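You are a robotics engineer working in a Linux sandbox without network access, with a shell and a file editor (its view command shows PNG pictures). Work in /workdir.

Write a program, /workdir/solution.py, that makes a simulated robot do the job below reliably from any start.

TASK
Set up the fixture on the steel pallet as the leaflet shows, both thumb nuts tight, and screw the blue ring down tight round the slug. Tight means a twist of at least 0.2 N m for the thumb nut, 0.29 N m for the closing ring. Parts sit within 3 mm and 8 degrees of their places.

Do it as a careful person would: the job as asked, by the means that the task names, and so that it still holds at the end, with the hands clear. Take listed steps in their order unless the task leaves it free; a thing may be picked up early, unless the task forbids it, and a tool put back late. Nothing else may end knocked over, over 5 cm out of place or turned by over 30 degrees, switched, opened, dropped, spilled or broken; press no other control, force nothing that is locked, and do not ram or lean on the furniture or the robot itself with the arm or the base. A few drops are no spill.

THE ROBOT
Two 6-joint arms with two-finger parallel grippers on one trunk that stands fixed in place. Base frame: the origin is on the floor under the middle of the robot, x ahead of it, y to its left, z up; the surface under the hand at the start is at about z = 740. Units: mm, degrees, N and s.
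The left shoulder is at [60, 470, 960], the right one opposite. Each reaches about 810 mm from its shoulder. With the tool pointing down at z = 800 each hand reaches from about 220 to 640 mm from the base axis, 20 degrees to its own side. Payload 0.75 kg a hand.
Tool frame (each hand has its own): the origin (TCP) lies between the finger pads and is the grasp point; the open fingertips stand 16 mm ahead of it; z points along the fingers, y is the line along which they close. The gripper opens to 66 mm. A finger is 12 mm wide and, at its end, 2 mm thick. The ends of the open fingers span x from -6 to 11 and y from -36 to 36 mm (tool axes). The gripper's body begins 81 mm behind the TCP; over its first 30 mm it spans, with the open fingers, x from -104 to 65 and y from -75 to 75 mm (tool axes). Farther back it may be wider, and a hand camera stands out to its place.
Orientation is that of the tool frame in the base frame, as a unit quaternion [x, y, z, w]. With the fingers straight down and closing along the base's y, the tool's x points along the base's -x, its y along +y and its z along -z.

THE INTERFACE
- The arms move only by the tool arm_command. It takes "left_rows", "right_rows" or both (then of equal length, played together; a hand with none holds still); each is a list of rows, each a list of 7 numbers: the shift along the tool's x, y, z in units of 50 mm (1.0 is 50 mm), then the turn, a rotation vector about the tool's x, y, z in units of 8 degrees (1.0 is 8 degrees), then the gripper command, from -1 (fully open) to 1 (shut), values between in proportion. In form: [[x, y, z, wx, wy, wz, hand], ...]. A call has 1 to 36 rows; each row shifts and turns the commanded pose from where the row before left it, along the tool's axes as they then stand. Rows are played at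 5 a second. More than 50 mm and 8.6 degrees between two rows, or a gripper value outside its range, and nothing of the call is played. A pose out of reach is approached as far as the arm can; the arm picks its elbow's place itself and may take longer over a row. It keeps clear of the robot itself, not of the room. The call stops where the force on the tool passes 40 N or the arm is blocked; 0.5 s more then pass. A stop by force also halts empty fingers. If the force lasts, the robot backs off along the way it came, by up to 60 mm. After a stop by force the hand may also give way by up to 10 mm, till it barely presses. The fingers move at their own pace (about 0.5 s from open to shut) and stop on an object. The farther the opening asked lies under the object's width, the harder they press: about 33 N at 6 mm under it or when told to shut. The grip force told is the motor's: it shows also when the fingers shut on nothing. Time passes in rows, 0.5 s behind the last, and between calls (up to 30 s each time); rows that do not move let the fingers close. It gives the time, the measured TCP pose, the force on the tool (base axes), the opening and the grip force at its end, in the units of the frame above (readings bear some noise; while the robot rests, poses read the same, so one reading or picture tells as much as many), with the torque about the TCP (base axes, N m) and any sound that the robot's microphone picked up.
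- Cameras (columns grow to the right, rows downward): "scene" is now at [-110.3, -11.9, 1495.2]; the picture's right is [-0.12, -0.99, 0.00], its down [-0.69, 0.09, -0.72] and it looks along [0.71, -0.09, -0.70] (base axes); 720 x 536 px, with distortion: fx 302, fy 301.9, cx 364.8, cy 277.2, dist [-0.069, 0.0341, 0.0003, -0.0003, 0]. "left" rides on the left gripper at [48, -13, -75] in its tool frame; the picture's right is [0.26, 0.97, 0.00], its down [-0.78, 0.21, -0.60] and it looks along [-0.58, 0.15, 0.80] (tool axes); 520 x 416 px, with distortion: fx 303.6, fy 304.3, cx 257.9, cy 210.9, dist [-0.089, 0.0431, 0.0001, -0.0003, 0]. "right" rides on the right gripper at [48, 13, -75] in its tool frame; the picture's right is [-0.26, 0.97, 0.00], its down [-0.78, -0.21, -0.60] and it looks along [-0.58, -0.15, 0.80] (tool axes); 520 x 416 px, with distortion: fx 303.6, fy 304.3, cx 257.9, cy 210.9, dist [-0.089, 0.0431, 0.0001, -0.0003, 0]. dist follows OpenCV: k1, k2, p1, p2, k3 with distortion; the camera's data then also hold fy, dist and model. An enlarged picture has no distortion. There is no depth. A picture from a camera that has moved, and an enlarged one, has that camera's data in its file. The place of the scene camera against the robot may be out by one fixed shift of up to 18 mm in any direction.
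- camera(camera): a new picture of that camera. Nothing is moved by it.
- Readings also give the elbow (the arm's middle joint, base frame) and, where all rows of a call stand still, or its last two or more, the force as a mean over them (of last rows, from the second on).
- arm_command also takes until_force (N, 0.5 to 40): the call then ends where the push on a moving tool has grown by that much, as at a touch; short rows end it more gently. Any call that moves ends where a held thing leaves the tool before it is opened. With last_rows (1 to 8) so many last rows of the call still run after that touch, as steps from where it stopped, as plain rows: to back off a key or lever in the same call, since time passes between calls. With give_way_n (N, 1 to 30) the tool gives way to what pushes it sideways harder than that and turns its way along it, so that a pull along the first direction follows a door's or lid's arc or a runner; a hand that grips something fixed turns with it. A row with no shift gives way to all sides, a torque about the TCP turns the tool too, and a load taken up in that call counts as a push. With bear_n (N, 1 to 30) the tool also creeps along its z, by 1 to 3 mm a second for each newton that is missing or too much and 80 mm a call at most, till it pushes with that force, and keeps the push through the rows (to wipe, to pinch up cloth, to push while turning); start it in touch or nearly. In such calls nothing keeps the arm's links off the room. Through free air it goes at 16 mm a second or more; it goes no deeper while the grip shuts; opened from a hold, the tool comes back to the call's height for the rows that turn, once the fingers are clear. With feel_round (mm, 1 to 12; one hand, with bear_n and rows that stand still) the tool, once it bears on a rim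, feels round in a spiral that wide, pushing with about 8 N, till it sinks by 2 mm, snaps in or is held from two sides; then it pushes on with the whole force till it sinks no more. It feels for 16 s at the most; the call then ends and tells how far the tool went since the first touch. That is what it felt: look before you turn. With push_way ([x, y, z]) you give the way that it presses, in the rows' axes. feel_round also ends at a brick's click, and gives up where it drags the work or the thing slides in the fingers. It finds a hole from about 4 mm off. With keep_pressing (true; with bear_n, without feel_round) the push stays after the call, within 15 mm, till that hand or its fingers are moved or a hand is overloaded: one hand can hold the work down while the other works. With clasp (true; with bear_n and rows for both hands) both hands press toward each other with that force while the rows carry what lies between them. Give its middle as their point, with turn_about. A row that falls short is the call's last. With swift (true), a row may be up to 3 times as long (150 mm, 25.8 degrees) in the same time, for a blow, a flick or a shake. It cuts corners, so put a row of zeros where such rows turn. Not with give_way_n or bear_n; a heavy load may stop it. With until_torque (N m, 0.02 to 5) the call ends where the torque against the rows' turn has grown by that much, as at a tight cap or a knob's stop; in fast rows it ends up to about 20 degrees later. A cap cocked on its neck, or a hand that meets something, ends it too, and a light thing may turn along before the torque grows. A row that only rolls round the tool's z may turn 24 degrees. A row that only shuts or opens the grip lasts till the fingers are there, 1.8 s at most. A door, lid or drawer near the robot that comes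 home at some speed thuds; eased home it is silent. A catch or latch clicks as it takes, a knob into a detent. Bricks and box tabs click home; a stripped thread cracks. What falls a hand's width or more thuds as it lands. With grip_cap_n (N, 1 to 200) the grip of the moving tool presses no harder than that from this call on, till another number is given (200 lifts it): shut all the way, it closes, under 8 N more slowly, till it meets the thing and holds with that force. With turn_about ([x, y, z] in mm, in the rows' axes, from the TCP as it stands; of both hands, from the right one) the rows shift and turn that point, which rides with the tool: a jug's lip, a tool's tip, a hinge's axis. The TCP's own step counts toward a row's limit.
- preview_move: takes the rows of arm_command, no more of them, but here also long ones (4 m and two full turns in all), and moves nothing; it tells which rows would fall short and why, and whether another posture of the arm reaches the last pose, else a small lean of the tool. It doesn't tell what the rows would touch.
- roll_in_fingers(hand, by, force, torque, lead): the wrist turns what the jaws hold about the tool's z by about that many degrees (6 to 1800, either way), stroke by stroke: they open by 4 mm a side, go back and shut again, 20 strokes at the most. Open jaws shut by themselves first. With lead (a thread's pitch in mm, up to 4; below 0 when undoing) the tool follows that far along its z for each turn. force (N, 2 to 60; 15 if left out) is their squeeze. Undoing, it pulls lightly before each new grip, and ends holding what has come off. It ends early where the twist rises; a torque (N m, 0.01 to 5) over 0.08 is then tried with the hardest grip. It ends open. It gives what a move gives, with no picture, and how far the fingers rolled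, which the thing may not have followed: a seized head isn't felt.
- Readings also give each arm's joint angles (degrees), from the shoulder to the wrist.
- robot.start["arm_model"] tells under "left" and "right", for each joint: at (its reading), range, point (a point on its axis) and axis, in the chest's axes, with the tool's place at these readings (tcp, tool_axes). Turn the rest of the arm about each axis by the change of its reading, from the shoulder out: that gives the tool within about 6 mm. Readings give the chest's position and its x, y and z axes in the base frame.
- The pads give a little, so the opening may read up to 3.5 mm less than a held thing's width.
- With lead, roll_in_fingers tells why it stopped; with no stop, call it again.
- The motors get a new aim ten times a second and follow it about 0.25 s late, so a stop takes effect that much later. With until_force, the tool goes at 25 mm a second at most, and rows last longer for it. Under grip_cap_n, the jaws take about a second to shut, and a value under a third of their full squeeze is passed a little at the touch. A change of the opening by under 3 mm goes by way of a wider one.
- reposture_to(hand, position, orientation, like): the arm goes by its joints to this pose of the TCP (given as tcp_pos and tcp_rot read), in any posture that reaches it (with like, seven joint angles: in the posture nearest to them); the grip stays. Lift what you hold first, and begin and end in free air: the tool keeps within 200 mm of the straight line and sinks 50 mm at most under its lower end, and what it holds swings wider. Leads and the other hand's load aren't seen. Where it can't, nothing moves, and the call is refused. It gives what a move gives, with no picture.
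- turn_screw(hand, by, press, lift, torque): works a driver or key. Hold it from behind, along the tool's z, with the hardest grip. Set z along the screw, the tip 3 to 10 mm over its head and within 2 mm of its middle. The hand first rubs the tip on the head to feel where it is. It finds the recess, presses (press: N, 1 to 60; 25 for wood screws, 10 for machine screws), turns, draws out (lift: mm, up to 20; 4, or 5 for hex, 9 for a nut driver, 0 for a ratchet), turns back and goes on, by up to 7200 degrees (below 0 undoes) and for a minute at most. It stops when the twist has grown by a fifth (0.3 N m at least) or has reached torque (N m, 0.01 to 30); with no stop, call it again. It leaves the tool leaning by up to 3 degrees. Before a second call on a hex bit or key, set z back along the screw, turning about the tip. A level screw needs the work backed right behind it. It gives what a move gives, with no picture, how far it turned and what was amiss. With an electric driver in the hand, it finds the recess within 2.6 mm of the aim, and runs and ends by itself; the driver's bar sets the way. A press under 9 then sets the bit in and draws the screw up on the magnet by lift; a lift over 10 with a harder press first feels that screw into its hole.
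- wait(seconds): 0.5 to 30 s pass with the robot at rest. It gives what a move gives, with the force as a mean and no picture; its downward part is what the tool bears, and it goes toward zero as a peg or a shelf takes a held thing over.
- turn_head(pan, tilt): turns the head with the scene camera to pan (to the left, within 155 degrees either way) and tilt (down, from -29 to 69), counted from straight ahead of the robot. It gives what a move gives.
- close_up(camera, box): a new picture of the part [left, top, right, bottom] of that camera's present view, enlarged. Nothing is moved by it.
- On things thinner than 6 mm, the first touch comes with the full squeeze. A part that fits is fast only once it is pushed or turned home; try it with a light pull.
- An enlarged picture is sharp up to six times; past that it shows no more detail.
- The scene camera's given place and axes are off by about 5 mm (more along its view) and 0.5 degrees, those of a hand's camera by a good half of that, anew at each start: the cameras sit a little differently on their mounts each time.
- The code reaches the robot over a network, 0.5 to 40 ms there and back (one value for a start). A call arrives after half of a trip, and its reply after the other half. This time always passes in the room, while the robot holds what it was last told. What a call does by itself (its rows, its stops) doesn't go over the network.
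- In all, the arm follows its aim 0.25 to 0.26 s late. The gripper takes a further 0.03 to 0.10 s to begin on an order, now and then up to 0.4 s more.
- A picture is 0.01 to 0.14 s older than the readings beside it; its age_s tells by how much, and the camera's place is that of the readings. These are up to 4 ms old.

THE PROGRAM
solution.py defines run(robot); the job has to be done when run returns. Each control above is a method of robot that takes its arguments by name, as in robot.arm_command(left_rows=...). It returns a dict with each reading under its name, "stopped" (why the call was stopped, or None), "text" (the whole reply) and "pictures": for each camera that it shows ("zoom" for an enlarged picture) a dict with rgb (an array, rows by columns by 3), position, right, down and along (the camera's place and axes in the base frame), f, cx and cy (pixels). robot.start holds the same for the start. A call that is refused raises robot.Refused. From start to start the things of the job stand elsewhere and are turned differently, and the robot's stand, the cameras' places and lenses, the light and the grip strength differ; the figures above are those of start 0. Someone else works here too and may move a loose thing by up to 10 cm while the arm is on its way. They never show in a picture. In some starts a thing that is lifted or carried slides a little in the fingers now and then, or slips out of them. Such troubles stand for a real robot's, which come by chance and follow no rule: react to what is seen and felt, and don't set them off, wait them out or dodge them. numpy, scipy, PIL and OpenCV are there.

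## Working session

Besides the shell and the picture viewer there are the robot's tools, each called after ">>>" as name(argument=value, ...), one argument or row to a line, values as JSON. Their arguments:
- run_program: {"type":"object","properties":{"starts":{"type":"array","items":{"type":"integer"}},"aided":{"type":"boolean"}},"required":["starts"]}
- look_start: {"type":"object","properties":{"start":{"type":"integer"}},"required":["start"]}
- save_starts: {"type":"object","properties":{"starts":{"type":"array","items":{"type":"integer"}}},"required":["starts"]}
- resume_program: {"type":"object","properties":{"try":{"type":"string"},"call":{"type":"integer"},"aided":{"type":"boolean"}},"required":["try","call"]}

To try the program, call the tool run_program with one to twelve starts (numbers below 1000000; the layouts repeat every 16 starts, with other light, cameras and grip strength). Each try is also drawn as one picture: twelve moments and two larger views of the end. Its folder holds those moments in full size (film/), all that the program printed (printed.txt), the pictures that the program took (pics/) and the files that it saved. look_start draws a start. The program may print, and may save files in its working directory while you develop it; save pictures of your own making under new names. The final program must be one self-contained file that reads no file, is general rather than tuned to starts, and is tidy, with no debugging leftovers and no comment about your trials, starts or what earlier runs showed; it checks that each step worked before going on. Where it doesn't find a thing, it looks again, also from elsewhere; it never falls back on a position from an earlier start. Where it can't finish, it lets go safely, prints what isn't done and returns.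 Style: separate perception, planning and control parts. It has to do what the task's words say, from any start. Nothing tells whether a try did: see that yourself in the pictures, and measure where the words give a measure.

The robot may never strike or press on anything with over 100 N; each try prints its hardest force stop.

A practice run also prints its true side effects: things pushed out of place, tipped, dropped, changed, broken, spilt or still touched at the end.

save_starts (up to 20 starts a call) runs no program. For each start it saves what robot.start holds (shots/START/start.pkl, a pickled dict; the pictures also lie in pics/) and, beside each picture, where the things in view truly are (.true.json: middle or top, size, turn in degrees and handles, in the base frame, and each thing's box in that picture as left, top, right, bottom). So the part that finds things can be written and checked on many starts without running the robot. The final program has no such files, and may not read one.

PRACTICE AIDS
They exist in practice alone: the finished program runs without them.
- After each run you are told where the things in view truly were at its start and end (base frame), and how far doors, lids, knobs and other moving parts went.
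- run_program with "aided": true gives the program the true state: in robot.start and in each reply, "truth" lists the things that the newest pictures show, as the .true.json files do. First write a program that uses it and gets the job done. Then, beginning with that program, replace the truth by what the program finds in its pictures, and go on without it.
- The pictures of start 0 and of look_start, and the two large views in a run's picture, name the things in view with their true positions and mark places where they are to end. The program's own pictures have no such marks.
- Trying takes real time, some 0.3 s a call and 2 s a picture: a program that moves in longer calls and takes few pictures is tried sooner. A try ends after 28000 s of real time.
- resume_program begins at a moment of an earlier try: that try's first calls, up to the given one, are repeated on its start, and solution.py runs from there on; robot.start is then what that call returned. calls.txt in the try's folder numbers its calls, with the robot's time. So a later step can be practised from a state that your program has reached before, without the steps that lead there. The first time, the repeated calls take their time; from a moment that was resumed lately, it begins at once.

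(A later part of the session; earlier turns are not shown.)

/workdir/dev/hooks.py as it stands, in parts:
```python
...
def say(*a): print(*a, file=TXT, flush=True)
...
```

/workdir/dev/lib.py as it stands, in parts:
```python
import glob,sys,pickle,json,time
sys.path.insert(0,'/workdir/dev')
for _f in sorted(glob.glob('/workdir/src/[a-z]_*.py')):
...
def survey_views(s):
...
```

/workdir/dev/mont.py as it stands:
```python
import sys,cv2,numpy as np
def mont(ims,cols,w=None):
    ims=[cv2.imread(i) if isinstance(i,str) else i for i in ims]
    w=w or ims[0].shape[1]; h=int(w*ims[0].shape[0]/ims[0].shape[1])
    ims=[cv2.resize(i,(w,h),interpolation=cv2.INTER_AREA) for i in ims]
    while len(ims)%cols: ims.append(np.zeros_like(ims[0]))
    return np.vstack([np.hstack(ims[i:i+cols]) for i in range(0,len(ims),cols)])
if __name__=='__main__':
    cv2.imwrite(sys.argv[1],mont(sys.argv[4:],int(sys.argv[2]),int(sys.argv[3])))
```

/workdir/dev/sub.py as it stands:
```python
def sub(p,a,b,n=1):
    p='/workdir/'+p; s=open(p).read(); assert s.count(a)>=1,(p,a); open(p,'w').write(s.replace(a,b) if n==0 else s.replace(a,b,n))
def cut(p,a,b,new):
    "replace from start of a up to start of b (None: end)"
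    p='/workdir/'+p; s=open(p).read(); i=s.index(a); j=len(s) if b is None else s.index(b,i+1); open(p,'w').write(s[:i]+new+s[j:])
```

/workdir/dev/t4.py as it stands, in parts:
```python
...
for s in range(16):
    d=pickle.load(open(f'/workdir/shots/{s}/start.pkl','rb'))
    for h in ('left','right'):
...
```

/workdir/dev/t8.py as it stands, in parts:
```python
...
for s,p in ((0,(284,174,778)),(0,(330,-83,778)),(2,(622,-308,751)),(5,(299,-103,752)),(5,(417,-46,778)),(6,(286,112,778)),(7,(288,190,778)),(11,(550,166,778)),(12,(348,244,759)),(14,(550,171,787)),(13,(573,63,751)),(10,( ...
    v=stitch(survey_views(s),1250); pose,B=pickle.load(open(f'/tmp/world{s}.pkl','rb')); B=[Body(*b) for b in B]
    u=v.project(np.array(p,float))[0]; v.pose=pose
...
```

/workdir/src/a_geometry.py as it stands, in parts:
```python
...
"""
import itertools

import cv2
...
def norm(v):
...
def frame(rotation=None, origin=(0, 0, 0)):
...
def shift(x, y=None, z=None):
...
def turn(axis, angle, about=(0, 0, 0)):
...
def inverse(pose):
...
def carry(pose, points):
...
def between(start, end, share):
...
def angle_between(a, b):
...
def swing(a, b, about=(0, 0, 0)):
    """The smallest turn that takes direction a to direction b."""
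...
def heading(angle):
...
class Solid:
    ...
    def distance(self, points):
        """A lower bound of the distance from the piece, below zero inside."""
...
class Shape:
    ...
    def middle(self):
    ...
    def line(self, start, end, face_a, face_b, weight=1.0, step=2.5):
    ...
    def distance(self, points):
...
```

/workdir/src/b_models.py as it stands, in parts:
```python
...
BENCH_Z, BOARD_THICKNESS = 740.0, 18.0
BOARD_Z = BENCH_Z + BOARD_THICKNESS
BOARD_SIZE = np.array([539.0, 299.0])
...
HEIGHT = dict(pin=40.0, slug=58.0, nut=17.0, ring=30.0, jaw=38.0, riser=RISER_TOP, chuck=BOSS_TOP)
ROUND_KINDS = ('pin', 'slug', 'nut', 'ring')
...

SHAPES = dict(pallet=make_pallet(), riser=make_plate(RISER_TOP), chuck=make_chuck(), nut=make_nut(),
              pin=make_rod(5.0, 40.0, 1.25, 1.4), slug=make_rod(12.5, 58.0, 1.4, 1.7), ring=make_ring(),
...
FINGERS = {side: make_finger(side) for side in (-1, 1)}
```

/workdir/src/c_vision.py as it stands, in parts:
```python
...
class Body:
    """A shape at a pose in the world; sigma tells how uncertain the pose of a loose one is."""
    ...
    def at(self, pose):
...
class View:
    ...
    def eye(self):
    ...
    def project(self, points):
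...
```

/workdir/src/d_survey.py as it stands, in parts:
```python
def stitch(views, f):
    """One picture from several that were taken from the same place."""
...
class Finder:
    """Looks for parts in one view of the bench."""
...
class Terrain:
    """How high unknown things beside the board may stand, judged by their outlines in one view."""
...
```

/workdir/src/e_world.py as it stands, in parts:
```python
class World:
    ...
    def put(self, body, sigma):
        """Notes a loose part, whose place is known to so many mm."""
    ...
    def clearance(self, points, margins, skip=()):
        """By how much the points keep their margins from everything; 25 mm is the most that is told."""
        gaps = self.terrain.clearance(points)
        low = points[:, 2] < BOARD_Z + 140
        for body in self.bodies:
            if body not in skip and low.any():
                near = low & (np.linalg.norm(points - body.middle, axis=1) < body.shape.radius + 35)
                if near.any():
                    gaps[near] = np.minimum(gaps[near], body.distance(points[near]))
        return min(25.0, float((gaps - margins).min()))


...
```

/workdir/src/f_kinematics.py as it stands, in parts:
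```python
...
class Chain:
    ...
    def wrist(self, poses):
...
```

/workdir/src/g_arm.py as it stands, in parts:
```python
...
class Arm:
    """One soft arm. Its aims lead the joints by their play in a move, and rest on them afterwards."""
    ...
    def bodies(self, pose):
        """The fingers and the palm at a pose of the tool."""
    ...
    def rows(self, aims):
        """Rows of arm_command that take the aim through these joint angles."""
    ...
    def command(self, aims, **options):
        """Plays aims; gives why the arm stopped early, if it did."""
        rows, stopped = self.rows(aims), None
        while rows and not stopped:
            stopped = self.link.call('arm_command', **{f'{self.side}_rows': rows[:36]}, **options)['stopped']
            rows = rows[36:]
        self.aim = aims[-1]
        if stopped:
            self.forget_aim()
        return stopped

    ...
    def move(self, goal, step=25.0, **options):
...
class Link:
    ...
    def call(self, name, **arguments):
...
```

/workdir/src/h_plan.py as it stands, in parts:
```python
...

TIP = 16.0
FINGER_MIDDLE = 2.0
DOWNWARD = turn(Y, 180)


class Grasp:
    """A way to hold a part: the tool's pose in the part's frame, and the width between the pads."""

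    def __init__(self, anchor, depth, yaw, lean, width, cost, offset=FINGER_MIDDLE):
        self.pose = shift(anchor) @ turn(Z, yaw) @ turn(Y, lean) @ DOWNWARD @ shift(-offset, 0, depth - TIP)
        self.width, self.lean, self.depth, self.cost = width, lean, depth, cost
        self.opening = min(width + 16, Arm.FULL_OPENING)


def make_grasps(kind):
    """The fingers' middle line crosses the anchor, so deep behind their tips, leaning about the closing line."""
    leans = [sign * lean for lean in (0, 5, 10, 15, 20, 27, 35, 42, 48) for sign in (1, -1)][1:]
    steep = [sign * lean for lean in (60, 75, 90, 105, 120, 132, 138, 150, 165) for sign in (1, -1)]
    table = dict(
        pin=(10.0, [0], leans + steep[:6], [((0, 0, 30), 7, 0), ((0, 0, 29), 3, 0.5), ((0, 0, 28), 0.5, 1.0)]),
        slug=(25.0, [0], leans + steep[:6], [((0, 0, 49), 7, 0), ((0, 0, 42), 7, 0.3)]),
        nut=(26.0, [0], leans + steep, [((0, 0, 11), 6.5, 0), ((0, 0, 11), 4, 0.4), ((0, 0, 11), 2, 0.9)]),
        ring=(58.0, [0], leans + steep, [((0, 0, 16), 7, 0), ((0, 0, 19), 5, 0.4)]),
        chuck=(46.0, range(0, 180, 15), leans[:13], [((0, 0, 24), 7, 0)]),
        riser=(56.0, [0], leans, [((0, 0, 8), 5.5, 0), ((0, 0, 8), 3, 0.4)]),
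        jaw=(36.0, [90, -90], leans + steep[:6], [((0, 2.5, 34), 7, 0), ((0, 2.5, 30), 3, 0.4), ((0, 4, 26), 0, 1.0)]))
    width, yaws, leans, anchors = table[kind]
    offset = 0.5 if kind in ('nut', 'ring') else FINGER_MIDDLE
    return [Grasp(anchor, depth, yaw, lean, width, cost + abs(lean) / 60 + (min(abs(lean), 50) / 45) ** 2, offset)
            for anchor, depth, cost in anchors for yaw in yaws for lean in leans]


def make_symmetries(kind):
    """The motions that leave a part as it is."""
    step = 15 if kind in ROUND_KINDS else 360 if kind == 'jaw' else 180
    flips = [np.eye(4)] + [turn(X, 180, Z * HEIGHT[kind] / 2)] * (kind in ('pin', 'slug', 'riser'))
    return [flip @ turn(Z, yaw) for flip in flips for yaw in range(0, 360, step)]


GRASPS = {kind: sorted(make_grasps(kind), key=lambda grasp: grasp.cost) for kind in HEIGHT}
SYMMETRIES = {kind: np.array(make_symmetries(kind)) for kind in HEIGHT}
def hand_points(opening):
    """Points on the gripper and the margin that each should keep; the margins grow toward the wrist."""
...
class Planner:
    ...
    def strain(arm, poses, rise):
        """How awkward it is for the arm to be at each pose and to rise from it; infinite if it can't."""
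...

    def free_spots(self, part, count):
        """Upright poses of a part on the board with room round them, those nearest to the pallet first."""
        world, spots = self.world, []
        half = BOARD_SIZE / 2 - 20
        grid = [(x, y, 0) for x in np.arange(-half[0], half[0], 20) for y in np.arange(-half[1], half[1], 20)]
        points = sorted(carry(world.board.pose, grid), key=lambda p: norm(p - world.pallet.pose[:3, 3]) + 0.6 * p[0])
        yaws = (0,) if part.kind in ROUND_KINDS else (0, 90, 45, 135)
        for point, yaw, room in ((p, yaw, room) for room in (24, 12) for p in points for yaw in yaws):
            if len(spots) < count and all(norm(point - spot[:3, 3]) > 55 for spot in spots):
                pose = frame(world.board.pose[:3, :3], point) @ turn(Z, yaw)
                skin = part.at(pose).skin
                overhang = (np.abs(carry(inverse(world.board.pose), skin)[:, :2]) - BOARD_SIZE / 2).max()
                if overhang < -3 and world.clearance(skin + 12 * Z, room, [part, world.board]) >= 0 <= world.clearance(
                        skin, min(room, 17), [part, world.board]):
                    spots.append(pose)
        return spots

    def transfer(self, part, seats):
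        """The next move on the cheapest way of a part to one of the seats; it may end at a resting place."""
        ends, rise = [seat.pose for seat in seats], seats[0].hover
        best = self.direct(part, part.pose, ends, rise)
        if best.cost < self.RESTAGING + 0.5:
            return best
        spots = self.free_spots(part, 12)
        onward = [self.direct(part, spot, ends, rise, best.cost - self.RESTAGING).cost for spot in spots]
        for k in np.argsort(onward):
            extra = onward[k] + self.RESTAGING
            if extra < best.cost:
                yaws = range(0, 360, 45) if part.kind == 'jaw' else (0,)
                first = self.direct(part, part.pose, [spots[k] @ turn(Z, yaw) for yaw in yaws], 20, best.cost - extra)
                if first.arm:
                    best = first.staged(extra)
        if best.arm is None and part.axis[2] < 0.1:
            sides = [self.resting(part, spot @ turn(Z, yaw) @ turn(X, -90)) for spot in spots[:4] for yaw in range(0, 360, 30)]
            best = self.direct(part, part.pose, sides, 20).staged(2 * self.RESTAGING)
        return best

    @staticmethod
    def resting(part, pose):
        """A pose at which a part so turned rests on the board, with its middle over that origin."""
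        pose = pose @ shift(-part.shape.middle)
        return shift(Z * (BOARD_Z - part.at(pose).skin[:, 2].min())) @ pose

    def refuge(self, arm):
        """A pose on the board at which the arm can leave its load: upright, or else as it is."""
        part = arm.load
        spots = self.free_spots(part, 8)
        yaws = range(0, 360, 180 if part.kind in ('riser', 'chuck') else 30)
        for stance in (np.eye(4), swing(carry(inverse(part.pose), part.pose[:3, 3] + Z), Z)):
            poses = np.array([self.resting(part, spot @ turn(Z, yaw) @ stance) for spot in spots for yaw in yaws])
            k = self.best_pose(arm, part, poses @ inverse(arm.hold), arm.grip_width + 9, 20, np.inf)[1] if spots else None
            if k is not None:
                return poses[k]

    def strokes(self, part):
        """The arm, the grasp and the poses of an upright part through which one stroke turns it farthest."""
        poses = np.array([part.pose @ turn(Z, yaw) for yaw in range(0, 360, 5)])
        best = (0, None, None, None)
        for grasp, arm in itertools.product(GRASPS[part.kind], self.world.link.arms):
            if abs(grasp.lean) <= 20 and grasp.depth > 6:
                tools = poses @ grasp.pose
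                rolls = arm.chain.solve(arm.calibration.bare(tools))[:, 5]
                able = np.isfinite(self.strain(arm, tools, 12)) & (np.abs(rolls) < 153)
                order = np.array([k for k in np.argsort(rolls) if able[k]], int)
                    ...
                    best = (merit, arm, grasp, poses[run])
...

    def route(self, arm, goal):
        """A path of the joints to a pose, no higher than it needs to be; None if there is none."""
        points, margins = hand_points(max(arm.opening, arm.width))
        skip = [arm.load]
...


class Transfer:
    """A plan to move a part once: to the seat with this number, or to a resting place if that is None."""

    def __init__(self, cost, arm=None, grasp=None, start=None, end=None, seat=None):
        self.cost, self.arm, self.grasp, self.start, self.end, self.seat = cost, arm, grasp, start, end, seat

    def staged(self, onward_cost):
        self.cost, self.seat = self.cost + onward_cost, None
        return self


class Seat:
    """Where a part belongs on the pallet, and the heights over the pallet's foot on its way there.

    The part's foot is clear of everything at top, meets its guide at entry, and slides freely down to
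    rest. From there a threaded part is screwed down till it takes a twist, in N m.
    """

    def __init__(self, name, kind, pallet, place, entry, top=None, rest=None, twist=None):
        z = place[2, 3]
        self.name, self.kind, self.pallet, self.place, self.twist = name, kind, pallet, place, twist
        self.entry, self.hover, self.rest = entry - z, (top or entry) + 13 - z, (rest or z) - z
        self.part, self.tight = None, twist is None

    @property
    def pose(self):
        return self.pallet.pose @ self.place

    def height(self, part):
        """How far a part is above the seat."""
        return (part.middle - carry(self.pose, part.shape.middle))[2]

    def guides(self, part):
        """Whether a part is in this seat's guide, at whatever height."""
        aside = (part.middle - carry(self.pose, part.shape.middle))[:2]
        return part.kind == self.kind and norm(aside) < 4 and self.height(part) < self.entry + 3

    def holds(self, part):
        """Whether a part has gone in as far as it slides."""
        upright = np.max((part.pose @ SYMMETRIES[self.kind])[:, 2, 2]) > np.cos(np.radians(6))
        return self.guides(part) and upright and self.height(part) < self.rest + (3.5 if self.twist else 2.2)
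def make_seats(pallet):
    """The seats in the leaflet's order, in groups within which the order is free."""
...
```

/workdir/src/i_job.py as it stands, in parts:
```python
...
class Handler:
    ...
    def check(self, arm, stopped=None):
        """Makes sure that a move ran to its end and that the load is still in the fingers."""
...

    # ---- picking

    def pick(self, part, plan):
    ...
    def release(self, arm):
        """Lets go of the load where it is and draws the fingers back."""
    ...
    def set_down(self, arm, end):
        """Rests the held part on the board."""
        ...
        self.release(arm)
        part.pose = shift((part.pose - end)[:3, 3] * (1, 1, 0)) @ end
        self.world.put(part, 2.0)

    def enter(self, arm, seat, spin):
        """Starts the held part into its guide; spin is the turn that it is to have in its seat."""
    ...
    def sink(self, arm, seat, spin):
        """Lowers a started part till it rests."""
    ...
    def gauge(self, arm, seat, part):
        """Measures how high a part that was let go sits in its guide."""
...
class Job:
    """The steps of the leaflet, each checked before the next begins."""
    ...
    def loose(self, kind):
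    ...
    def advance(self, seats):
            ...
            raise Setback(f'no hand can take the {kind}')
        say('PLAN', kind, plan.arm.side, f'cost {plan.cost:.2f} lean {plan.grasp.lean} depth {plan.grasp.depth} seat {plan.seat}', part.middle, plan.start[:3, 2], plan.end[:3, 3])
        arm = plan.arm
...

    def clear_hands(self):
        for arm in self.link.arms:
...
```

```bash
cd /workdir/dev; cat > /tmp/ed3.py <<'EOF'
import sys; sys.path.insert(0,'/workdir/dev')
from sub import *
sub('src/b_models.py', '''SHAPES = dict(pallet''', '''def trunk_distance(points):
    """How far points are from the robot's platform and the pedestals of its arms."""
    x, y, z = points.T
    return np.minimum(np.maximum(x - 180, z - 842), np.maximum(np.hypot(x - 60, np.abs(y) - 470) - 130, z - 1000))


SHAPES = dict(pallet''')
sub('src/e_world.py', "        gaps = self.terrain.clearance(points)\n", "        gaps = np.minimum(self.terrain.clearance(points), trunk_distance(points))\n")
sub('src/g_arm.py', '''            stopped = self.link.call('arm_command', **{f'{self.side}_rows': rows[:36]}, **options)['stopped']
''', '''            reply = self.link.call('arm_command', **{f'{self.side}_rows': rows[:36]}, **options)
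            stopped = reply['stopped'] or ('a pose was out of reach' if 'out of reach' in reply['text'] else None)
''')
EOF
python3 /tmp/ed3.py; cat > t21.py <<'EOF'
from lib import *
class Fake:
    def __init__(s,st): s.start=st
def mk(s):
    st=pickle.load(open(f'/workdir/shots/{s}/start.pkl','rb'))
    job=Job(Fake(st)); w=job.world
    pose,bs=pickle.load(open(f'/tmp/world{s}.pkl','rb')); w.bodies=[Body(k,p) for k,p in bs]; w.pallet,w.board=w.bodies[:2]
    v=stitch(survey_views(s),1500); v.pose=pose
    for b in w.bodies:
        if b.kind in w.KIT: w.put(b,1.5)
    w.terrain=Terrain(Finder(v,w.board),w.bodies); job.groups=make_seats(w.pallet)
    return job
if __name__=='__main__':
  for s in map(int,sys.argv[1:]):
    job=mk(s); w=job.world; P=job.handler.planner; out=[]; t0=time.time()
    for seats in job.groups:
        for it in range(8):
            empty=[x for x in seats if not x.part]
            if not empty: break
            plan,part=min(((P.transfer(p,empty),p) for p in job.loose(seats[0].kind)),key=lambda e:e[0].cost)
            if plan.arm is None: out.append(f'{part.kind}:NONE{part.middle.round()}'); [setattr(x,'part',1) for x in empty]; break
            ln=lambda p: angle_between((p@plan.grasp.pose)[:3,2],-Z)
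            out.append(f'{part.kind}:{plan.arm.side[0]}{plan.cost:.1f}({ln(plan.start):.0f},{ln(plan.end):.0f})'+('>' if plan.seat is None else ''))
            part.pose=plan.end
            if plan.seat is not None:
                x=empty[plan.seat]; x.part=part; part.loose=False
                if x.twist:
                    a,g,ps=P.strokes(part); out.append(f'[{a.side[0]}{g.lean}/{len(ps)*5}]' if a else '[NOSTROKE]')
    print(s,f'{time.time()-t0:.0f}s',' '.join(out),flush=True)
EOF
ls /tmp/world*.pkl | wc -l; ls ../shots | wc -l; export OPENBLAS_NUM_THREADS=1; (python3 t21.py 0 1 2 3 4 5 6 7 > /tmp/a.txt 2>&1 &  python3 t21.py 8 9 10 11 12 13 14 15 > /tmp/b.txt 2>&1; wait); cat /tmp/a.txt /tmp/b.txt
```

```text
16
16
0 2s pin:r0.0(0,0) pin:l0.6(10,10) riser:l2.1(20,20) chuck:l1.2(8,20) nut:r0.2(0,0) [r0/305] nut:r0.5(5,5) [l0/305] jaw:r0.4(0,0) jaw:r0.8(0,0) slug:r0.9(15,15) ring:r0.5(25,0) [r0/305]
1 37s pin:r0.2(5,5) pin:r0.9(20,20) riser:l1.9(15,15) chuck:l0.7(15,15) nut:r0.1(0,0) [r0/305] nut:r2.0(27,27) [l0/305] jaw:r1.8(15,15) jaw:r2.0(20,20) slug:l7.4(4,0)> slug:l7.1(15,15)> slug:l7.1(15,15)> slug:l7.1(15,15)> slug:l7.1(15,15)> slug:l7.1(15,15)> slug:l7.1(15,15)> slug:l7.1(15,15)> ring:r0.5(15,15) [r-10/125]
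2 22s pin:r0.1(0,0) pin:r0.3(10,10) riser:l3.1(27,27) chuck:l1.5(20,20) nut:r0.2(2,0) [r0/305] nut:NONE[ 617. -309.  752.] jaw:r0.7(5,5) jaw:r1.0(5,5) slug:r7.3(1,0)> slug:l6.1(42,48) ring:r0.1(5,5) [r0/310]
3 5s pin:l0.0(0,0) pin:r1.1(20,20) riser:l0.8(13,0) chuck:l0.3(10,10) nut:r0.1(0,0) [l0/305] nut:r2.2(27,27) [l0/305] jaw:r2.6(27,27) jaw:r3.0(0,0)> jaw:l1.1(5,5) slug:l0.1(0,0) ring:l0.0(0,0) [l0/305]
4 17s pin:l0.1(0,0) pin:l0.4(10,10) riser:l0.6(0,0) chuck:l2.9(18,35) nut:r0.9(10,10) [r-10/135] nut:r4.3(35,35) [l0/310] jaw:r2.9(0,0)> jaw:l0.7(0,0) jaw:r3.3(0,0)> jaw:l1.0(0,0) slug:l0.3(5,5) ring:r1.4(27,27) [l0/305]
5 9s pin:l0.0(0,0) pin:l0.7(15,15) riser:l0.6(0,0) chuck:l0.0(0,0) nut:l1.0(15,15) [l0/305] nut:r1.4(20,20) [l0/310] jaw:l2.5(20,20) jaw:r2.7(0,0)> jaw:l0.5(0,0) slug:r2.3(0,0)> slug:l0.1(0,0) ring:l0.8(20,20) [l0/305]
6 3s pin:r0.1(5,5) pin:r0.8(15,15) riser:l1.5(15,15) chuck:l0.8(20,20) nut:r0.1(0,0) [r0/310] nut:r0.3(5,5) [l0/305] jaw:r0.4(0,0) jaw:r0.8(0,0) slug:r0.3(5,5) ring:r2.9(19,42) [r0/310]
7 3s pin:l0.2(5,5) pin:l1.7(20,20) riser:l1.6(6,15) chuck:l0.5(15,15) nut:r0.1(0,0) [r0/305] nut:r0.5(5,5) [l0/305] jaw:r0.4(0,0) jaw:r0.8(0,0) slug:r0.1(0,0) ring:r1.5(12,27) [r0/305]
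8 40s pin:r0.0(0,0) pin:r0.6(10,10) riser:l4.8(31,0)> riser:r0.5(0,0) chuck:NONE[609. 105. 774.] nut:r0.0(0,0) [r0/305] nut:r0.9(15,15) [r0/305] jaw:r0.1(0,0) jaw:r0.7(0,0) slug:r7.1(15,15)> slug:r7.0(15,15)> slug:r7.0(15,15)> slug:r7.0(15,15)> slug:r7.0(15,15)> slug:r7.0(15,15)> slug:r7.0(15,15)> slug:r7.0(15,15)> ring:r0.0(0,0) [r0/305]
9 2s pin:l0.2(5,5) pin:l0.9(20,20) riser:l1.3(15,15) chuck:l0.5(15,15) nut:l0.1(0,0) [l0/305] nut:r0.1(0,0) [r0/305] jaw:r1.9(20,20) jaw:r2.1(20,20) slug:r1.0(15,15) ring:r0.6(15,15) [l-10/125]
10 4s pin:l0.4(10,10) pin:l1.4(20,20) riser:l1.9(15,15) chuck:l0.7(15,15) nut:r0.2(0,0) [r0/305] nut:r2.1(27,27) [l0/305] jaw:r2.1(20,20) jaw:r2.4(20,20) slug:r1.2(15,15) ring:NONE[632. -55. 769.]
11 8s pin:l0.0(0,0) pin:l0.5(10,10) riser:l0.6(0,0) chuck:l0.1(0,0) nut:l0.6(0,0) [l0/310] nut:r2.3(0,0)> nut:l0.1(0,0) [l0/305] jaw:l0.5(0,0) jaw:r2.7(0,0)> jaw:l0.5(0,0) slug:l0.1(0,0) ring:l1.3(27,27) [l0/310]
12 2s pin:r0.0(0,0) pin:r0.3(5,5) riser:l2.2(28,20) chuck:l1.7(27,27) nut:r0.1(0,0) [r0/305] nut:r0.5(5,5) [l0/310] jaw:r0.4(0,0) jaw:r0.8(0,0) slug:r0.1(0,0) ring:r0.5(15,15) [r0/305]
13 10s pin:l0.0(0,0) pin:l0.0(0,0) riser:l0.5(0,0) chuck:l0.1(0,0) nut:r1.2(20,20) [l0/305] nut:NONE[569.  63. 752.] jaw:r2.7(27,27) jaw:r3.0(0,0)> jaw:l0.7(0,0) slug:r1.2(20,20) ring:r1.5(3,27) [l0/305]
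14 31s pin:l0.0(0,0) pin:l0.1(0,0) riser:l0.4(0,0) chuck:l1.2(27,27) nut:r0.1(0,0) [l0/305] nut:r12.3(41,48)> nut:l7.1(0,0)> nut:l7.1(0,0)> nut:l7.1(0,0)> nut:l7.1(0,0)> nut:l7.1(0,0)> nut:l7.1(0,0)> jaw:r2.4(20,20) jaw:r2.8(20,20) slug:l0.3(0,0) ring:r0.6(15,15) [l0/305]
15 7s pin:l0.2(5,5) pin:l0.8(20,20) riser:NONE[398. 194. 765.] chuck:l0.4(10,10) nut:r0.1(0,0) [r0/310] nut:l1.8(27,27) [l0/305] jaw:r1.8(15,15) jaw:r2.0(15,15) slug:r0.9(15,15) ring:l2.1(27,27) [l-10/135]
```

```bash
cd /workdir/dev; cat > t22.py <<'EOF'
from t21 import *
cases=[(2,'nut',(617,-309)),(8,'chuck',(609,105)),(10,'ring',(632,-55)),(13,'nut',(569,63)),(15,'riser',(398,194))]
ims=[]
for s,kind,xy in cases:
    job=mk(s); w=job.world; P=job.handler.planner
    part=min(job.loose(kind),key=lambda b:norm(b.middle[:2]-xy))
    print(s,kind,part.middle,'axis',part.axis,'x',part.pose[:3,0],'tilt',angle_between(part.axis,Z),'board',w.board.pose[:3,3])
    res=[]
    for g,arm in itertools.product(GRASPS[kind],w.link.arms):
        tools=part.pose@SYMMETRIES[kind]@g.pose; st=P.strain(arm,tools,15)
        for k in np.flatnonzero(np.isfinite(st)):
            pts,m=hand_points(g.opening); p=carry(tools[k],pts)
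            c=w.clearance(p,m,[part]); 
            ds={b.kind+str(i):(b.distance(p)-m) for i,b in enumerate(w.bodies) if b is not part}; ds['terr']=w.terrain.clearance(p)-m
            n=min(ds,key=lambda n:ds[n].min())
            res.append((round(c,1),arm.side,g.lean,g.depth,round(st[k],1),round(angle_between(tools[k][:3,2],-Z)),n,pts[ds[n].argmin()].round()))
    res.sort(key=lambda r:-r[0]); print(len(res))
    for r in res[:4]: print('   ',r)
    im=cv2.imread(f'/workdir/v/s{s}.png'); v=stitch(survey_views(s),1500); v.pose=pickle.load(open(f'/tmp/world{s}.pkl','rb'))[0]
    u,vv=v.project(part.middle)[0].astype(int); im=cv2.copyMakeBorder(v.rgb[...,::-1],200,200,200,200,0); ims.append(im[vv+50:vv+350,u+50:u+350])
cv2.imwrite('/workdir/v/a.png',np.hstack(ims))
EOF
python3 t22.py
```

```text
2 nut [ 617.4  -309.27  751.83] axis [0.67 0.3  0.68] x [ 0.55  0.42 -0.72] tilt 46.940382785660255 board [457.38 -49.87 758.  ]
100
    (0.6, 'right', 60, 2, np.float64(1.6), 33, 'terr', array([-2., 21., 16.]))
    (0.2, 'right', 75, 2, np.float64(1.3), 43, 'terr', array([-2., 21., 16.]))
    (-0.6, 'right', -60, 2, np.float64(1.3), 33, 'terr', array([  8., -21.,  16.]))
    (-1.0, 'right', 60, 2, np.float64(0.8), 23, 'board1', array([ -2., -21.,  16.]))
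8 chuck [609.23 104.57 774.1 ] axis [0.39 0.01 0.92] x [-0.25  0.96  0.09] tilt 23.21334484668276 board [451.97 -95.26 758.  ]
0
10 ring [631.92 -55.14 768.53] axis [ 0.55 -0.    0.83] x [ 0.83 -0.04 -0.55] tilt 33.60374019792197 board [470.87  -0.28 758.  ]
12
    (11.2, 'right', -60, 5, np.float64(1.8), 40, 'terr', array([  8., -33.,  16.]))
    (9.6, 'right', -60, 5, np.float64(1.5), 33, 'board1', array([ 13., -35.,  -4.]))
    (7.3, 'right', -60, 7, np.float64(1.5), 33, 'board1', array([ 14., -35.,  -6.]))
    (7.1, 'right', -60, 7, np.float64(1.8), 40, 'terr', array([  8., -33.,  16.]))
13 nut [569.15  62.93 751.6 ] axis [0.68 0.03 0.73] x [ 0.61 -0.56 -0.56] tilt 43.27033856141576 board [405.67  51.57 758.  ]
47
    (4.3, 'left', 60, 2, np.float64(0.8), 23, 'board1', array([ -9., -23.,  -6.]))
    (4.0, 'left', 60, 2, np.float64(1.6), 17, 'board1', array([ -7., -22.,   0.]))
    (3.1, 'left', 60, 4, np.float64(1.6), 17, 'board1', array([ -8., -22.,  -1.]))
    (3.0, 'left', 60, 4, np.float64(0.8), 23, 'terr', array([ -2., -21.,  16.]))
15 riser [397.91 194.39 764.87] axis [0. 0. 1.] x [ 0.01  1.   -0.  ] tilt 0.014914345557361534 board [451.04   2.42 758.  ]
64
    (-5.5, 'left', 0, 3, np.float64(0.4), 0, 'holder2', array([ 5., 36.,  5.]))
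    (-5.5, 'left', 0, 3, np.float64(0.1), 0, 'holder2', array([  0., -36.,   5.]))
    (-5.5, 'left', 5, 3, np.float64(0.4), 5, 'holder2', array([ 2., 36.,  5.]))
    (-5.5, 'left', 5, 3, np.float64(0.1), 5, 'holder2', array([ -2., -36.,   5.]))
```

View /workdir/v/a.png

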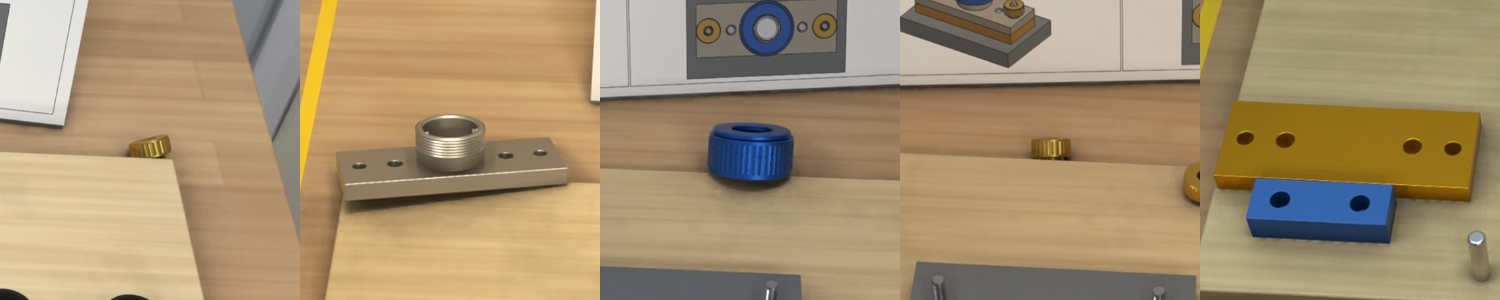

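```bash
cd /workdir/dev; cat > /tmp/ed4.py <<'EOF'
import sys; sys.path.insert(0,'/workdir/dev')
from sub import *
sub('src/a_geometry.py', 'import itertools\n', 'import functools\nimport itertools\n')
cut('src/h_plan.py', 'TIP = 16.0', 'def make_symmetries', '''TIP = 16.0
DOWNWARD = turn(Y, 180)
SAFE_TILTS = dict(pin=(), slug=(8,), nut=(10, 20), ring=(15, 30), chuck=(15, 30), riser=(15, 30), jaw=())


class Grasp:
    """A way to hold a part: the tool's pose in the part's frame, and the width between the pads.

    The fingers' middle line crosses the anchor, so deep behind their tips, and leans about the
    closing line. A steep grasp may leave the part on its edge, to settle by itself; tips are such poses.
    """

    def __init__(self, kind, anchor, depth, yaw, lean, width, cost):
        middle = 0.5 if kind in ('nut', 'ring') else 2.0
        self.pose = shift(anchor) @ turn(Z, yaw) @ turn(Y, lean) @ DOWNWARD @ shift(-middle, 0, depth - TIP)
        self.width, self.lean, self.depth = width, lean, depth
        self.cost = cost + abs(lean) / 60 + (min(abs(lean), 50) / 45) ** 2
        self.opening = min(width + 13, Arm.FULL_OPENING)
        self.tilts = np.array([0] + [tilt for tilt in SAFE_TILTS[kind] if abs(lean) - tilt > 20])
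        skin = SHAPES[kind].skin
        turns = [turn(heading(yaw + 90), -np.sign(lean) * tilt) for tilt in self.tilts]
        edges = [skin[carry(tip, skin)[:, 2].argmin()] for tip in turns]
        self.tips = np.array([shift(edge) @ tip @ shift(-edge) for tip, edge in zip(turns, edges)])


def make_grasps(kind):
    leans = [sign * lean for lean in (0, 5, 10, 15, 20, 27, 35, 42, 48) for sign in (1, -1)][1:]
    steep = [sign * lean for lean in (55, 62, 75, 90, 105, 120, 132, 138, 150, 165) for sign in (1, -1)]
    table = dict(
        pin=(10.0, [0], leans + steep[:8], [((0, 0, 30), 7, 0), ((0, 0, 29), 3, 0.5), ((0, 0, 28), 0.5, 1.0)]),
        slug=(25.0, [0], leans + steep[:8], [((0, 0, 49), 7, 0), ((0, 0, 42), 7, 0.3), ((0, 0, 42), 3, 0.7)]),
        nut=(26.0, [0], leans + steep, [((0, 0, 11), 6.5, 0), ((0, 0, 11), 4, 0.4), ((0, 0, 11), 2, 0.9)]),
        ring=(58.0, [0], leans + steep, [((0, 0, 16), 7, 0), ((0, 0, 19), 5, 0.4)]),
        chuck=(46.0, range(0, 180, 15), leans + steep[:4], [((0, 0, 24), 7, 0)]),
        riser=(56.0, [0], leans + steep[:4], [((0, 0, 8), 5.5, 0), ((0, 0, 8), 3, 0.4)]),
        jaw=(36.0, [90, -90], leans + steep[:8], [((0, 2.5, 34), 7, 0), ((0, 2.5, 30), 3, 0.4), ((0, 4, 26), 0, 1.0)]))
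    width, yaws, leans, anchors = table[kind]
    return [Grasp(kind, anchor, depth, yaw, lean, width, cost) for anchor, depth, cost in anchors for yaw in yaws for lean in leans]


''')
cut('src/h_plan.py', 'GRASPS = {kind', '    def free_spots', '''GRASPS = {kind: make_grasps(kind) for kind in HEIGHT}
SLIDING_GRASPS = [Grasp('riser', (x, 0, 8), 4, 0, lean, 56.0, abs(x) / 60) for x in (-62, -45, 45, 62) for lean in (0, 20, -20, 35, -35)]
SYMMETRIES = {kind: np.array(make_symmetries(kind)) for kind in HEIGHT}


@functools.lru_cache(64)
def hand_points(opening, outermost=False):
    """Points on the gripper and the margin that each should keep; the margins grow toward the wrist."""
    points = np.vstack([FINGERS[side].skin + side * opening / 2 * Y for side in (-1, 1)] + [SHAPES['palm'].skin])
    if outermost:
        points = points[ConvexHull(points).vertices]
    return points, 0.6 + 0.055 * (TIP - points[:, 2])


def resting(part, pose):
    """The pose at which a part so turned rests on the board, with its middle over that origin."""
    pose = pose @ shift(-part.shape.middle)
    return shift(Z * (BOARD_Z - part.at(pose).skin[:, 2].min())) @ pose


def settled(part, pose):
    """The pose that a part takes when it is left on the board."""
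    skin = part.at(pose).skin
    return swing(pose[:3, 2], Z, skin[skin[:, 2].argmin()]) @ pose if pose[2, 2] > 0.75 else pose


class Planner:
    """Chooses grasps, resting places and paths."""

    APPROACH = 42.0

    def __init__(self, world):
        self.world, self.shunned = world, []

    def strain(self, arm, poses, rise):
        """How awkward it is for the arm to be at each pose and to rise from it; infinite if it can't."""
        bare = arm.calibration.bare(poses)
        slack = np.minimum(arm.chain.slack(bare), arm.chain.slack(shift(Z * rise) @ bare))
        _, _, bend, twist, pitch, roll = np.moveaxis(arm.chain.solve(bare), -1, 0)
        lean = np.degrees(np.arccos(np.clip(-bare[..., 2, 2], -1, 1)))
        able = (slack > 2) & (lean < 53) & (bend < 150) & (pitch > 22) & (pitch < 118) & (abs(twist) < 80) & (abs(roll) < 163)
        cost = 1.5 * (1 - slack / 30).clip(0) ** 2 + (roll / 200) ** 2 + (twist / 70) ** 2 + (lean / 60) ** 2
        for other, pose in self.shunned:
            if other is arm:
                apart = np.abs(poses - pose)[..., :3, :] / (0.25, 0.25, 0.25, 15)
                cost = cost + 1.5 * (apart.max((-2, -1)) < 1)
        return np.where(able, cost, np.inf)

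    def crowding(self, pose, opening, part):
        """A cost for how near the open hand comes to other things at a pose and on its way there."""
        room = np.inf
        for back, outermost in ((0, True), (0, False), (15, False), (self.APPROACH, False)):
            points, margins = hand_points(opening, outermost)
            room = min(room, self.world.clearance(carry(pose @ shift(-back * Z), points), margins, [part]))
            if room < 0:
                return np.inf
        return 1.2 * max(0.0, 1 - room / 5) ** 2

    def easiest(self, part, tools, strains, opening):
        """The cost and the index of the easiest of some poses of the tool at a part."""
        best = (np.inf, None)
        for k in np.argsort(strains):
            if strains[k] >= best[0]:
                break
            cost = strains[k] + self.crowding(tools[k], opening, part)
            if cost < best[0]:
                best = (cost, k)
        return best

''')
cut('src/h_plan.py', '    def transfer(self, part, seats):', '    def strokes(self, part):', '''    def transfer(self, part, seats):
        """The next move on the cheapest way of a part to one of the seats; it may end at a resting place."""
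        search = Search(self, part, seats)
        best = search.solve()
        if best.cost > Search.RESTAGING + 0.5:
            spots = self.free_spots(part, 12)
            yaws = range(0, 360, 45) if part.kind == 'jaw' else (0,)
            best = search.solve('upright', [spot @ turn(Z, yaw) for spot in spots for yaw in yaws])
            if best.cost > 3 * Search.RESTAGING and part.kind not in ('riser', 'chuck'):
                poses = [resting(part, spot @ turn(Z, yaw) @ turn(X, -90)) for spot in spots[:6] for yaw in range(0, 360, 30)]
                best = search.solve('lying', [pose for pose in poses if self.has_room(part, pose, 5)])
        return self.slide(part) if best.arm is None and part.kind == 'riser' else best

    def slide(self, part):
        """A short slide that frees a plate which can be gripped only near an end."""
        best, spins = Transfer(np.inf), SYMMETRIES[part.kind]
        moves = [shift(length * heading(angle)) for length in (30, 55) for angle in range(0, 360, 30)]
        moves = [move for move in moves if self.has_room(part, move @ part.pose, 8)
                 and self.has_room(part, between(np.eye(4), move, 0.4) @ part.pose, 0)]
        for arm, grasp, start in itertools.product(self.world.link.arms, SLIDING_GRASPS, part.pose @ spins):
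            tools = np.array([np.eye(4)] + moves) @ start @ grasp.pose
            strains = self.strain(arm, tools, 15)
            cost = grasp.cost + strains[0]
            if moves and cost < best.cost and np.isfinite(self.crowding(tools[0], grasp.opening, part)):
                extra, k = self.easiest(part, tools[1:], strains[1:], grasp.opening)
                if cost + extra < best.cost:
                    best = Transfer(cost + extra, arm, grasp, start, moves[k] @ start, slides=True)
        return best

    def refuge(self, arm):
        """A pose on the board at which the arm can leave its load: upright, or else as it is."""
        part = arm.load
        spots = self.free_spots(part, 8)
        yaws = range(0, 360, 180 if part.kind in ('riser', 'chuck') else 30)
        for stance in (np.eye(4), swing(part.pose[2, :3], Z)) * bool(spots):
            poses = np.array([resting(part, spot @ turn(Z, yaw) @ stance) for spot in spots for yaw in yaws])
            tools = poses @ inverse(arm.hold)
            k = self.easiest(part, tools, self.strain(arm, tools, 20), round(arm.grip_width + 9))[1]
            if k is not None:
                return poses[k]

''')
cut('src/h_plan.py', '    def free_spots(self', '    def transfer(self', '''    def has_room(self, part, pose, room):
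        """Whether a part at a pose would keep so far from all things but the board."""
        skin, skip = part.at(pose).skin, [part, self.world.board]
        return self.world.clearance(skin + 25 * Z, room, skip) >= 0 and all(
            body.distance(skin).min() >= room for body in self.world.bodies
            if body not in skip and norm(body.middle - skin.mean(0)) < body.shape.radius + part.shape.radius + room)

    def free_spots(self, part, count):
        """Upright poses of a part on the board with room round them, those nearest to the pallet first."""
        world, spots = self.world, []
        half = BOARD_SIZE / 2 - 30
        grid = [(x, y, 0) for x in np.arange(-half[0], half[0], 20) for y in np.arange(-half[1], half[1], 20)]
        points = sorted(carry(world.board.pose, grid), key=lambda p: norm(p - world.pallet.pose[:3, 3]) + 0.4 * p[0])
        yaws = (0,) if part.kind in ROUND_KINDS else (0, 90, 45, 135)
        for point, yaw, room in ((p, yaw, room) for room in (24, 12) for p in points for yaw in yaws):
            if len(spots) < count and all(norm(point - spot[:3, 3]) > 55 for spot in spots):
                pose = frame(world.board.pose[:3, :3], point) @ turn(Z, yaw)
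                overhang = (np.abs(carry(inverse(world.board.pose), part.at(pose).skin)[:, :2]) - BOARD_SIZE / 2).max()
                if overhang < -10 and self.has_room(part, pose, room):
                    spots.append(pose)
        return spots

''')
cut('src/h_plan.py', 'class Transfer:', 'class Seat:', '''class Transfer:
    """A plan to move a part once: to a seat, or to a resting place if that is None."""

    def __init__(self, cost, arm=None, grasp=None, start=None, end=None, seat=None, slides=False):
        self.cost, self.arm, self.grasp, self.start, self.end = cost, arm, grasp, start, end
        self.seat, self.slides = seat, slides


class Search:
    """Finds the cheapest chain of up to three moves that brings a part to a seat.

    Two tables tell, for each stop and each hold, what it costs to pick the part up there and to
    place it there. They begin as lower bounds, and are made exact where the cheapest chain runs.
    """

    PICK, PLACE = 0, 1
    RESTAGING = 2.2

    def __init__(self, planner, part, seats):
        self.planner, self.part, self.seats = planner, part, seats
        self.holds = list(itertools.product(planner.world.link.arms, GRASPS[part.kind]))
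        self.stops, self.chosen = [], {}
        self.costs = np.zeros((2, 0, len(self.holds)))
        self.add('start', [part.pose])
        self.add('seat', [seat.pose for seat in seats])

    def options(self, action, role, poses, hold):
        """For each of the poses, those that come to the same, and what they cost if nothing is near."""
        (arm, grasp), same, extra = hold, SYMMETRIES[self.part.kind], 0.0
        if action == self.PLACE:
            same = same[same[:, 2, 2] > 0]
            if role == 'upright':
                same, extra = (same[:, None] @ grasp.tips).reshape(-1, 4, 4), np.tile(grasp.tilts / 25, len(same))
        options = np.array(poses)[:, None] @ same
        tools = options @ grasp.pose
        points, margins = hand_points(grasp.opening, True)
        lowest = (tools[..., 2, :3] @ points.T - margins).min(-1) + tools[..., 2, 3]
        strains = self.planner.strain(arm, tools, self.seats[0].hover if role == 'seat' else 18)
        return options, np.where(lowest > (BENCH_Z if role == 'start' else BOARD_Z), strains + extra, np.inf)

    def add(self, role, poses):
        costs = np.full((2, len(poses), len(self.holds)), np.inf)
        for action in dict(start=[self.PICK], seat=[self.PLACE]).get(role, [self.PICK, self.PLACE]):
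            for k, hold in enumerate(self.holds):
                costs[action, :, k] = self.options(action, role, poses, hold)[1].min(1)
        self.stops += [(role, pose) for pose in poses]
        self.costs = np.concatenate([self.costs, costs], 1)

    def make_exact(self, action, stop, k):
        (role, pose), grasp = self.stops[stop], self.holds[k][1]
        (options,), (strains,) = self.options(action, role, [pose], self.holds[k])
        opening = grasp.opening if action == self.PICK else grasp.width + 7
        self.costs[action, stop, k], best = self.planner.easiest(self.part, options @ grasp.pose, strains, opening)
        self.chosen[action, stop, k] = None if best is None else options[best]

    def cheapest_chain(self):
        """The cost of the cheapest chain by the tables, and the entries that it runs through."""
        done = np.array([role == 'seat' for role, _ in self.stops])
        grasps = np.array([grasp.cost for _, grasp in self.holds])
        to_go, layers = np.where(done, 0, np.inf), []
        for _ in range(3):
            placing = self.costs[self.PLACE] + to_go[:, None]
            moving = self.costs[self.PICK] + grasps + placing.min(0)
            to_go = np.where(done, 0, moving.min(1) + self.RESTAGING)
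            layers.append((moving.argmin(1), placing.argmin(0)))
        entries, stop = [], 0
        for holds, ends in reversed(layers):
            if not done[stop]:
                entries += [(self.PICK, stop, holds[stop]), (self.PLACE, ends[holds[stop]], holds[stop])]
                stop = ends[holds[stop]]
        return to_go[0] - self.RESTAGING, entries

    def solve(self, role=None, poses=()):
        """The first move of the cheapest chain, after more stops have been added."""
        if poses:
            self.add(role, poses)
        while True:
            cost, entries = self.cheapest_chain()
            if not np.isfinite(cost):
                return Transfer(np.inf)
            rough = [entry for entry in entries if entry not in self.chosen]
            if not rough:
                _, stop, k = entries[1]
                seat = self.seats[stop - 1] if self.stops[stop][0] == 'seat' else None
                return Transfer(cost, *self.holds[k], self.chosen[entries[0]], self.chosen[entries[1]], seat)
            self.make_exact(*rough[0])


''')
sub('src/h_plan.py', "hand_points(max(arm.opening, arm.width))", "hand_points(round(max(arm.opening, arm.width)))")
sub('src/i_job.py', "        part.pose = shift((part.pose - end)[:3, 3] * (1, 1, 0)) @ end\n        self.world.put(part, 2.0)\n", '''        part.pose = shift((part.pose - end)[:3, 3] * (1, 1, 0)) @ settled(part, end)
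        self.world.put(part, 2.0)

    def slide(self, arm, plan):
        """Draws the held part along the ground."""
        self.check(arm, arm.move(shift(1.5 * Z) @ plan.end @ inverse(plan.start) @ arm.pose, 5))
        part = self.release(arm)
        part.pose = shift((part.pose - plan.end)[:3, 3] * (1, 1, 0)) @ plan.end
''')
cut('src/i_job.py', "        say('PLAN'", "    def clear_hands", '''        say('PLAN', kind, plan.arm.side, f'cost {plan.cost:.2f} lean {plan.grasp.lean} depth {plan.grasp.depth} seat {bool(plan.seat)}', part.middle, plan.start[:3, 2], plan.end[:3, 3], plan.end[:3, 2])
        try:
            handler.carry_out(part, plan)
        except Setback:
            handler.planner.shunned.append((plan.arm, (plan.end if plan.arm.load else plan.start) @ plan.grasp.pose))
            raise

''')
sub('src/i_job.py', '''    # ---- picking
''', '''    def carry_out(self, part, plan):
        arm, seat = plan.arm, plan.seat
        spin = inverse(seat.pose) @ plan.end if seat else None
        self.pick(part, plan)
        if seat:
            self.enter(arm, seat, spin)
            self.sink(arm, seat, spin)
            self.release(arm)
            self.gauge(arm, seat, part)
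        elif plan.slides:
            self.slide(arm, plan)
        else:
            self.set_down(arm, plan.end)

    # ---- picking
''')
sub('dev/t21.py', "            part.pose=plan.end\n", "            part.pose=plan.end if plan.seat else settled(part,plan.end)\n            if plan.end[2,2]<.999: out[-1]+=f't{angle_between(plan.end[:3,2],Z):.0f}'\n")
sub('dev/t21.py', "x=empty[plan.seat];", "x=plan.seat;")
EOF
python3 /tmp/ed4.py; export OPENBLAS_NUM_THREADS=1; (timeout 550 python3 t21.py 0 1 2 3 4 5 6 7 > /tmp/a.txt 2>&1 &  timeout 550 python3 t21.py 8 9 10 11 12 13 14 15 > /tmp/b.txt 2>&1; wait); cat /tmp/a.txt /tmp/b.txt
```

```text
0 3s pin:r0.0(0,0) pin:l0.6(10,10) riser:l2.1(20,20) chuck:l1.2(8,20) nut:r0.2(0,0) [r0/305] nut:r0.5(5,5) [l0/305] jaw:r0.4(0,0) jaw:r0.8(0,0) slug:r0.9(15,15) ring:r0.5(25,0) [r0/305]
1 5s pin:r0.2(5,5) pin:r0.9(20,20) riser:l1.9(15,15) chuck:l0.7(15,15) nut:r0.1(0,0) [r0/305] nut:r2.0(27,27) [l0/305] jaw:r1.8(15,15) jaw:r2.0(20,20) slug:r9.8(4,0)>t90 slug:r4.1(48,42) ring:r0.5(15,15) [r-10/125]
2 8s pin:r0.1(0,0) pin:r0.3(10,10) riser:l3.1(27,27) chuck:l1.5(20,20) nut:r0.2(2,0) [r0/305] nut:r9.7(35,42)>t20 nut:r1.0(15,15) [l-5/135] jaw:r0.7(5,5) jaw:r1.0(5,5) slug:r7.9(34,47)>t8 slug:r0.4(5,5) ring:r0.1(5,5) [r0/310]
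3 5s pin:l0.0(0,0) pin:r1.1(20,20) riser:l0.8(13,0) chuck:l0.3(10,10) nut:r0.1(0,0) [l0/305] nut:r2.2(27,27) [l0/305] jaw:r2.6(27,27) jaw:r3.1(20,20) slug:l0.1(0,0) ring:l0.0(0,0) [l0/305]
4 9s pin:l0.1(0,0) pin:l0.3(10,10) riser:l0.6(0,0) chuck:l3.0(18,35) nut:r0.9(10,10) [r-10/135] nut:r4.3(35,35) [l0/310] jaw:r2.8(0,0)> jaw:l0.6(0,0) jaw:r3.0(0,0)> jaw:l0.7(5,5) slug:l0.3(5,5) ring:r1.4(27,27) [l0/305]
5 5s pin:l0.0(0,0) pin:l0.7(15,15) riser:l0.6(0,0) chuck:l0.0(0,0) nut:l1.0(15,15) [l0/305] nut:r1.4(20,20) [l0/310] jaw:l2.5(20,20) jaw:r3.0(10,10)> jaw:l0.4(0,0) slug:r2.3(0,0)> slug:l0.1(0,0) ring:l0.8(20,20) [l0/305]
6 3s pin:r0.1(5,5) pin:r0.8(15,15) riser:l1.5(15,15) chuck:l0.8(20,20) nut:r0.1(0,0) [r0/310] nut:r0.3(5,5) [l0/305] jaw:r0.4(0,0) jaw:r0.8(0,0) slug:r0.3(5,5) ring:r2.9(19,42) [r0/310]
7 3s pin:l0.2(5,5) pin:l1.7(20,20) riser:l1.6(6,15) chuck:l0.5(15,15) nut:r0.1(0,0) [r0/305] nut:r0.5(5,5) [l0/305] jaw:r0.4(0,0) jaw:r0.8(0,0) slug:r0.1(0,0) ring:r1.5(12,27) [r0/305]
8 10s pin:r0.0(0,0) pin:r0.6(10,10) riser:l6.2(31,0)> riser:r1.2(0,0) chuck:l2.7(25,42) nut:r0.1(0,0) [r0/305] nut:r1.0(15,15) [r0/305] jaw:r0.4(0,0) jaw:r0.8(0,0) slug:r9.4(15,15)>t90 slug:r4.3(48,42) ring:r0.0(0,0) [r0/305]
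9 2s pin:l0.2(5,5) pin:l0.9(20,20) riser:l1.3(15,15) chuck:l0.5(15,15) nut:l0.1(0,0) [l0/305] nut:r0.1(0,0) [r0/305] jaw:r1.9(20,20) jaw:r2.1(20,20) slug:r1.0(15,15) ring:r0.6(15,15) [l-10/125]
10 4s pin:l0.4(10,10) pin:l1.4(20,20) riser:l1.9(15,15) chuck:l0.7(15,15) nut:r0.2(0,0) [r0/305] nut:r2.1(27,27) [l0/305] jaw:r2.1(20,20) jaw:r2.4(20,20) slug:r1.2(15,15) ring:r7.7(35,32)>t30 ring:r0.6(15,15) [l-20/135]
11 6s pin:l0.0(0,0) pin:l0.5(10,10) riser:l0.6(0,0) chuck:l0.1(0,0) nut:l0.6(0,0) [l0/310] nut:r2.3(0,0)> nut:l0.1(0,0) [l0/305] jaw:l0.5(0,0) jaw:r2.7(0,0)> jaw:l0.4(0,0) slug:l0.1(0,0) ring:l1.3(27,27) [l0/310]
12 3s pin:r0.0(0,0) pin:r0.3(5,5) riser:l2.2(28,20) chuck:l1.7(27,27) nut:r0.1(0,0) [r0/305] nut:r0.5(5,5) [l0/310] jaw:r0.4(0,0) jaw:r0.8(0,0) slug:r0.1(0,0) ring:r0.5(15,15) [r0/305]
13 7s pin:l0.0(0,0) pin:l0.0(0,0) riser:l0.5(0,0) chuck:l0.1(0,0) nut:r1.2(20,20) [l0/305] nut:l7.2(19,45)>t10 nut:l0.1(0,0) [l0/305] jaw:r2.7(27,27) jaw:r2.8(0,0)> jaw:l0.5(0,0) slug:r1.2(20,20) ring:r1.5(3,27) [l0/305]
14 7s pin:l0.0(0,0) pin:l0.1(0,0) riser:l0.4(0,0) chuck:l1.2(27,27) nut:r0.1(0,0) [l0/305] nut:r15.3(41,50)>t90 nut:l5.4(42,48) [l0/310] jaw:r2.4(20,20) jaw:r2.8(20,20) slug:l0.3(0,0) ring:r0.6(15,15) [l0/305]
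15 5s pin:l0.2(5,5) pin:l0.8(20,20) riser:l0.9(0,0)> riser:l1.3(10,10) chuck:l0.4(10,10) nut:r0.1(0,0) [r0/310] nut:l1.8(27,27) [l0/305] jaw:r1.8(15,15) jaw:r2.0(15,15) slug:r0.9(15,15) ring:l2.1(27,27) [l-10/135]
```

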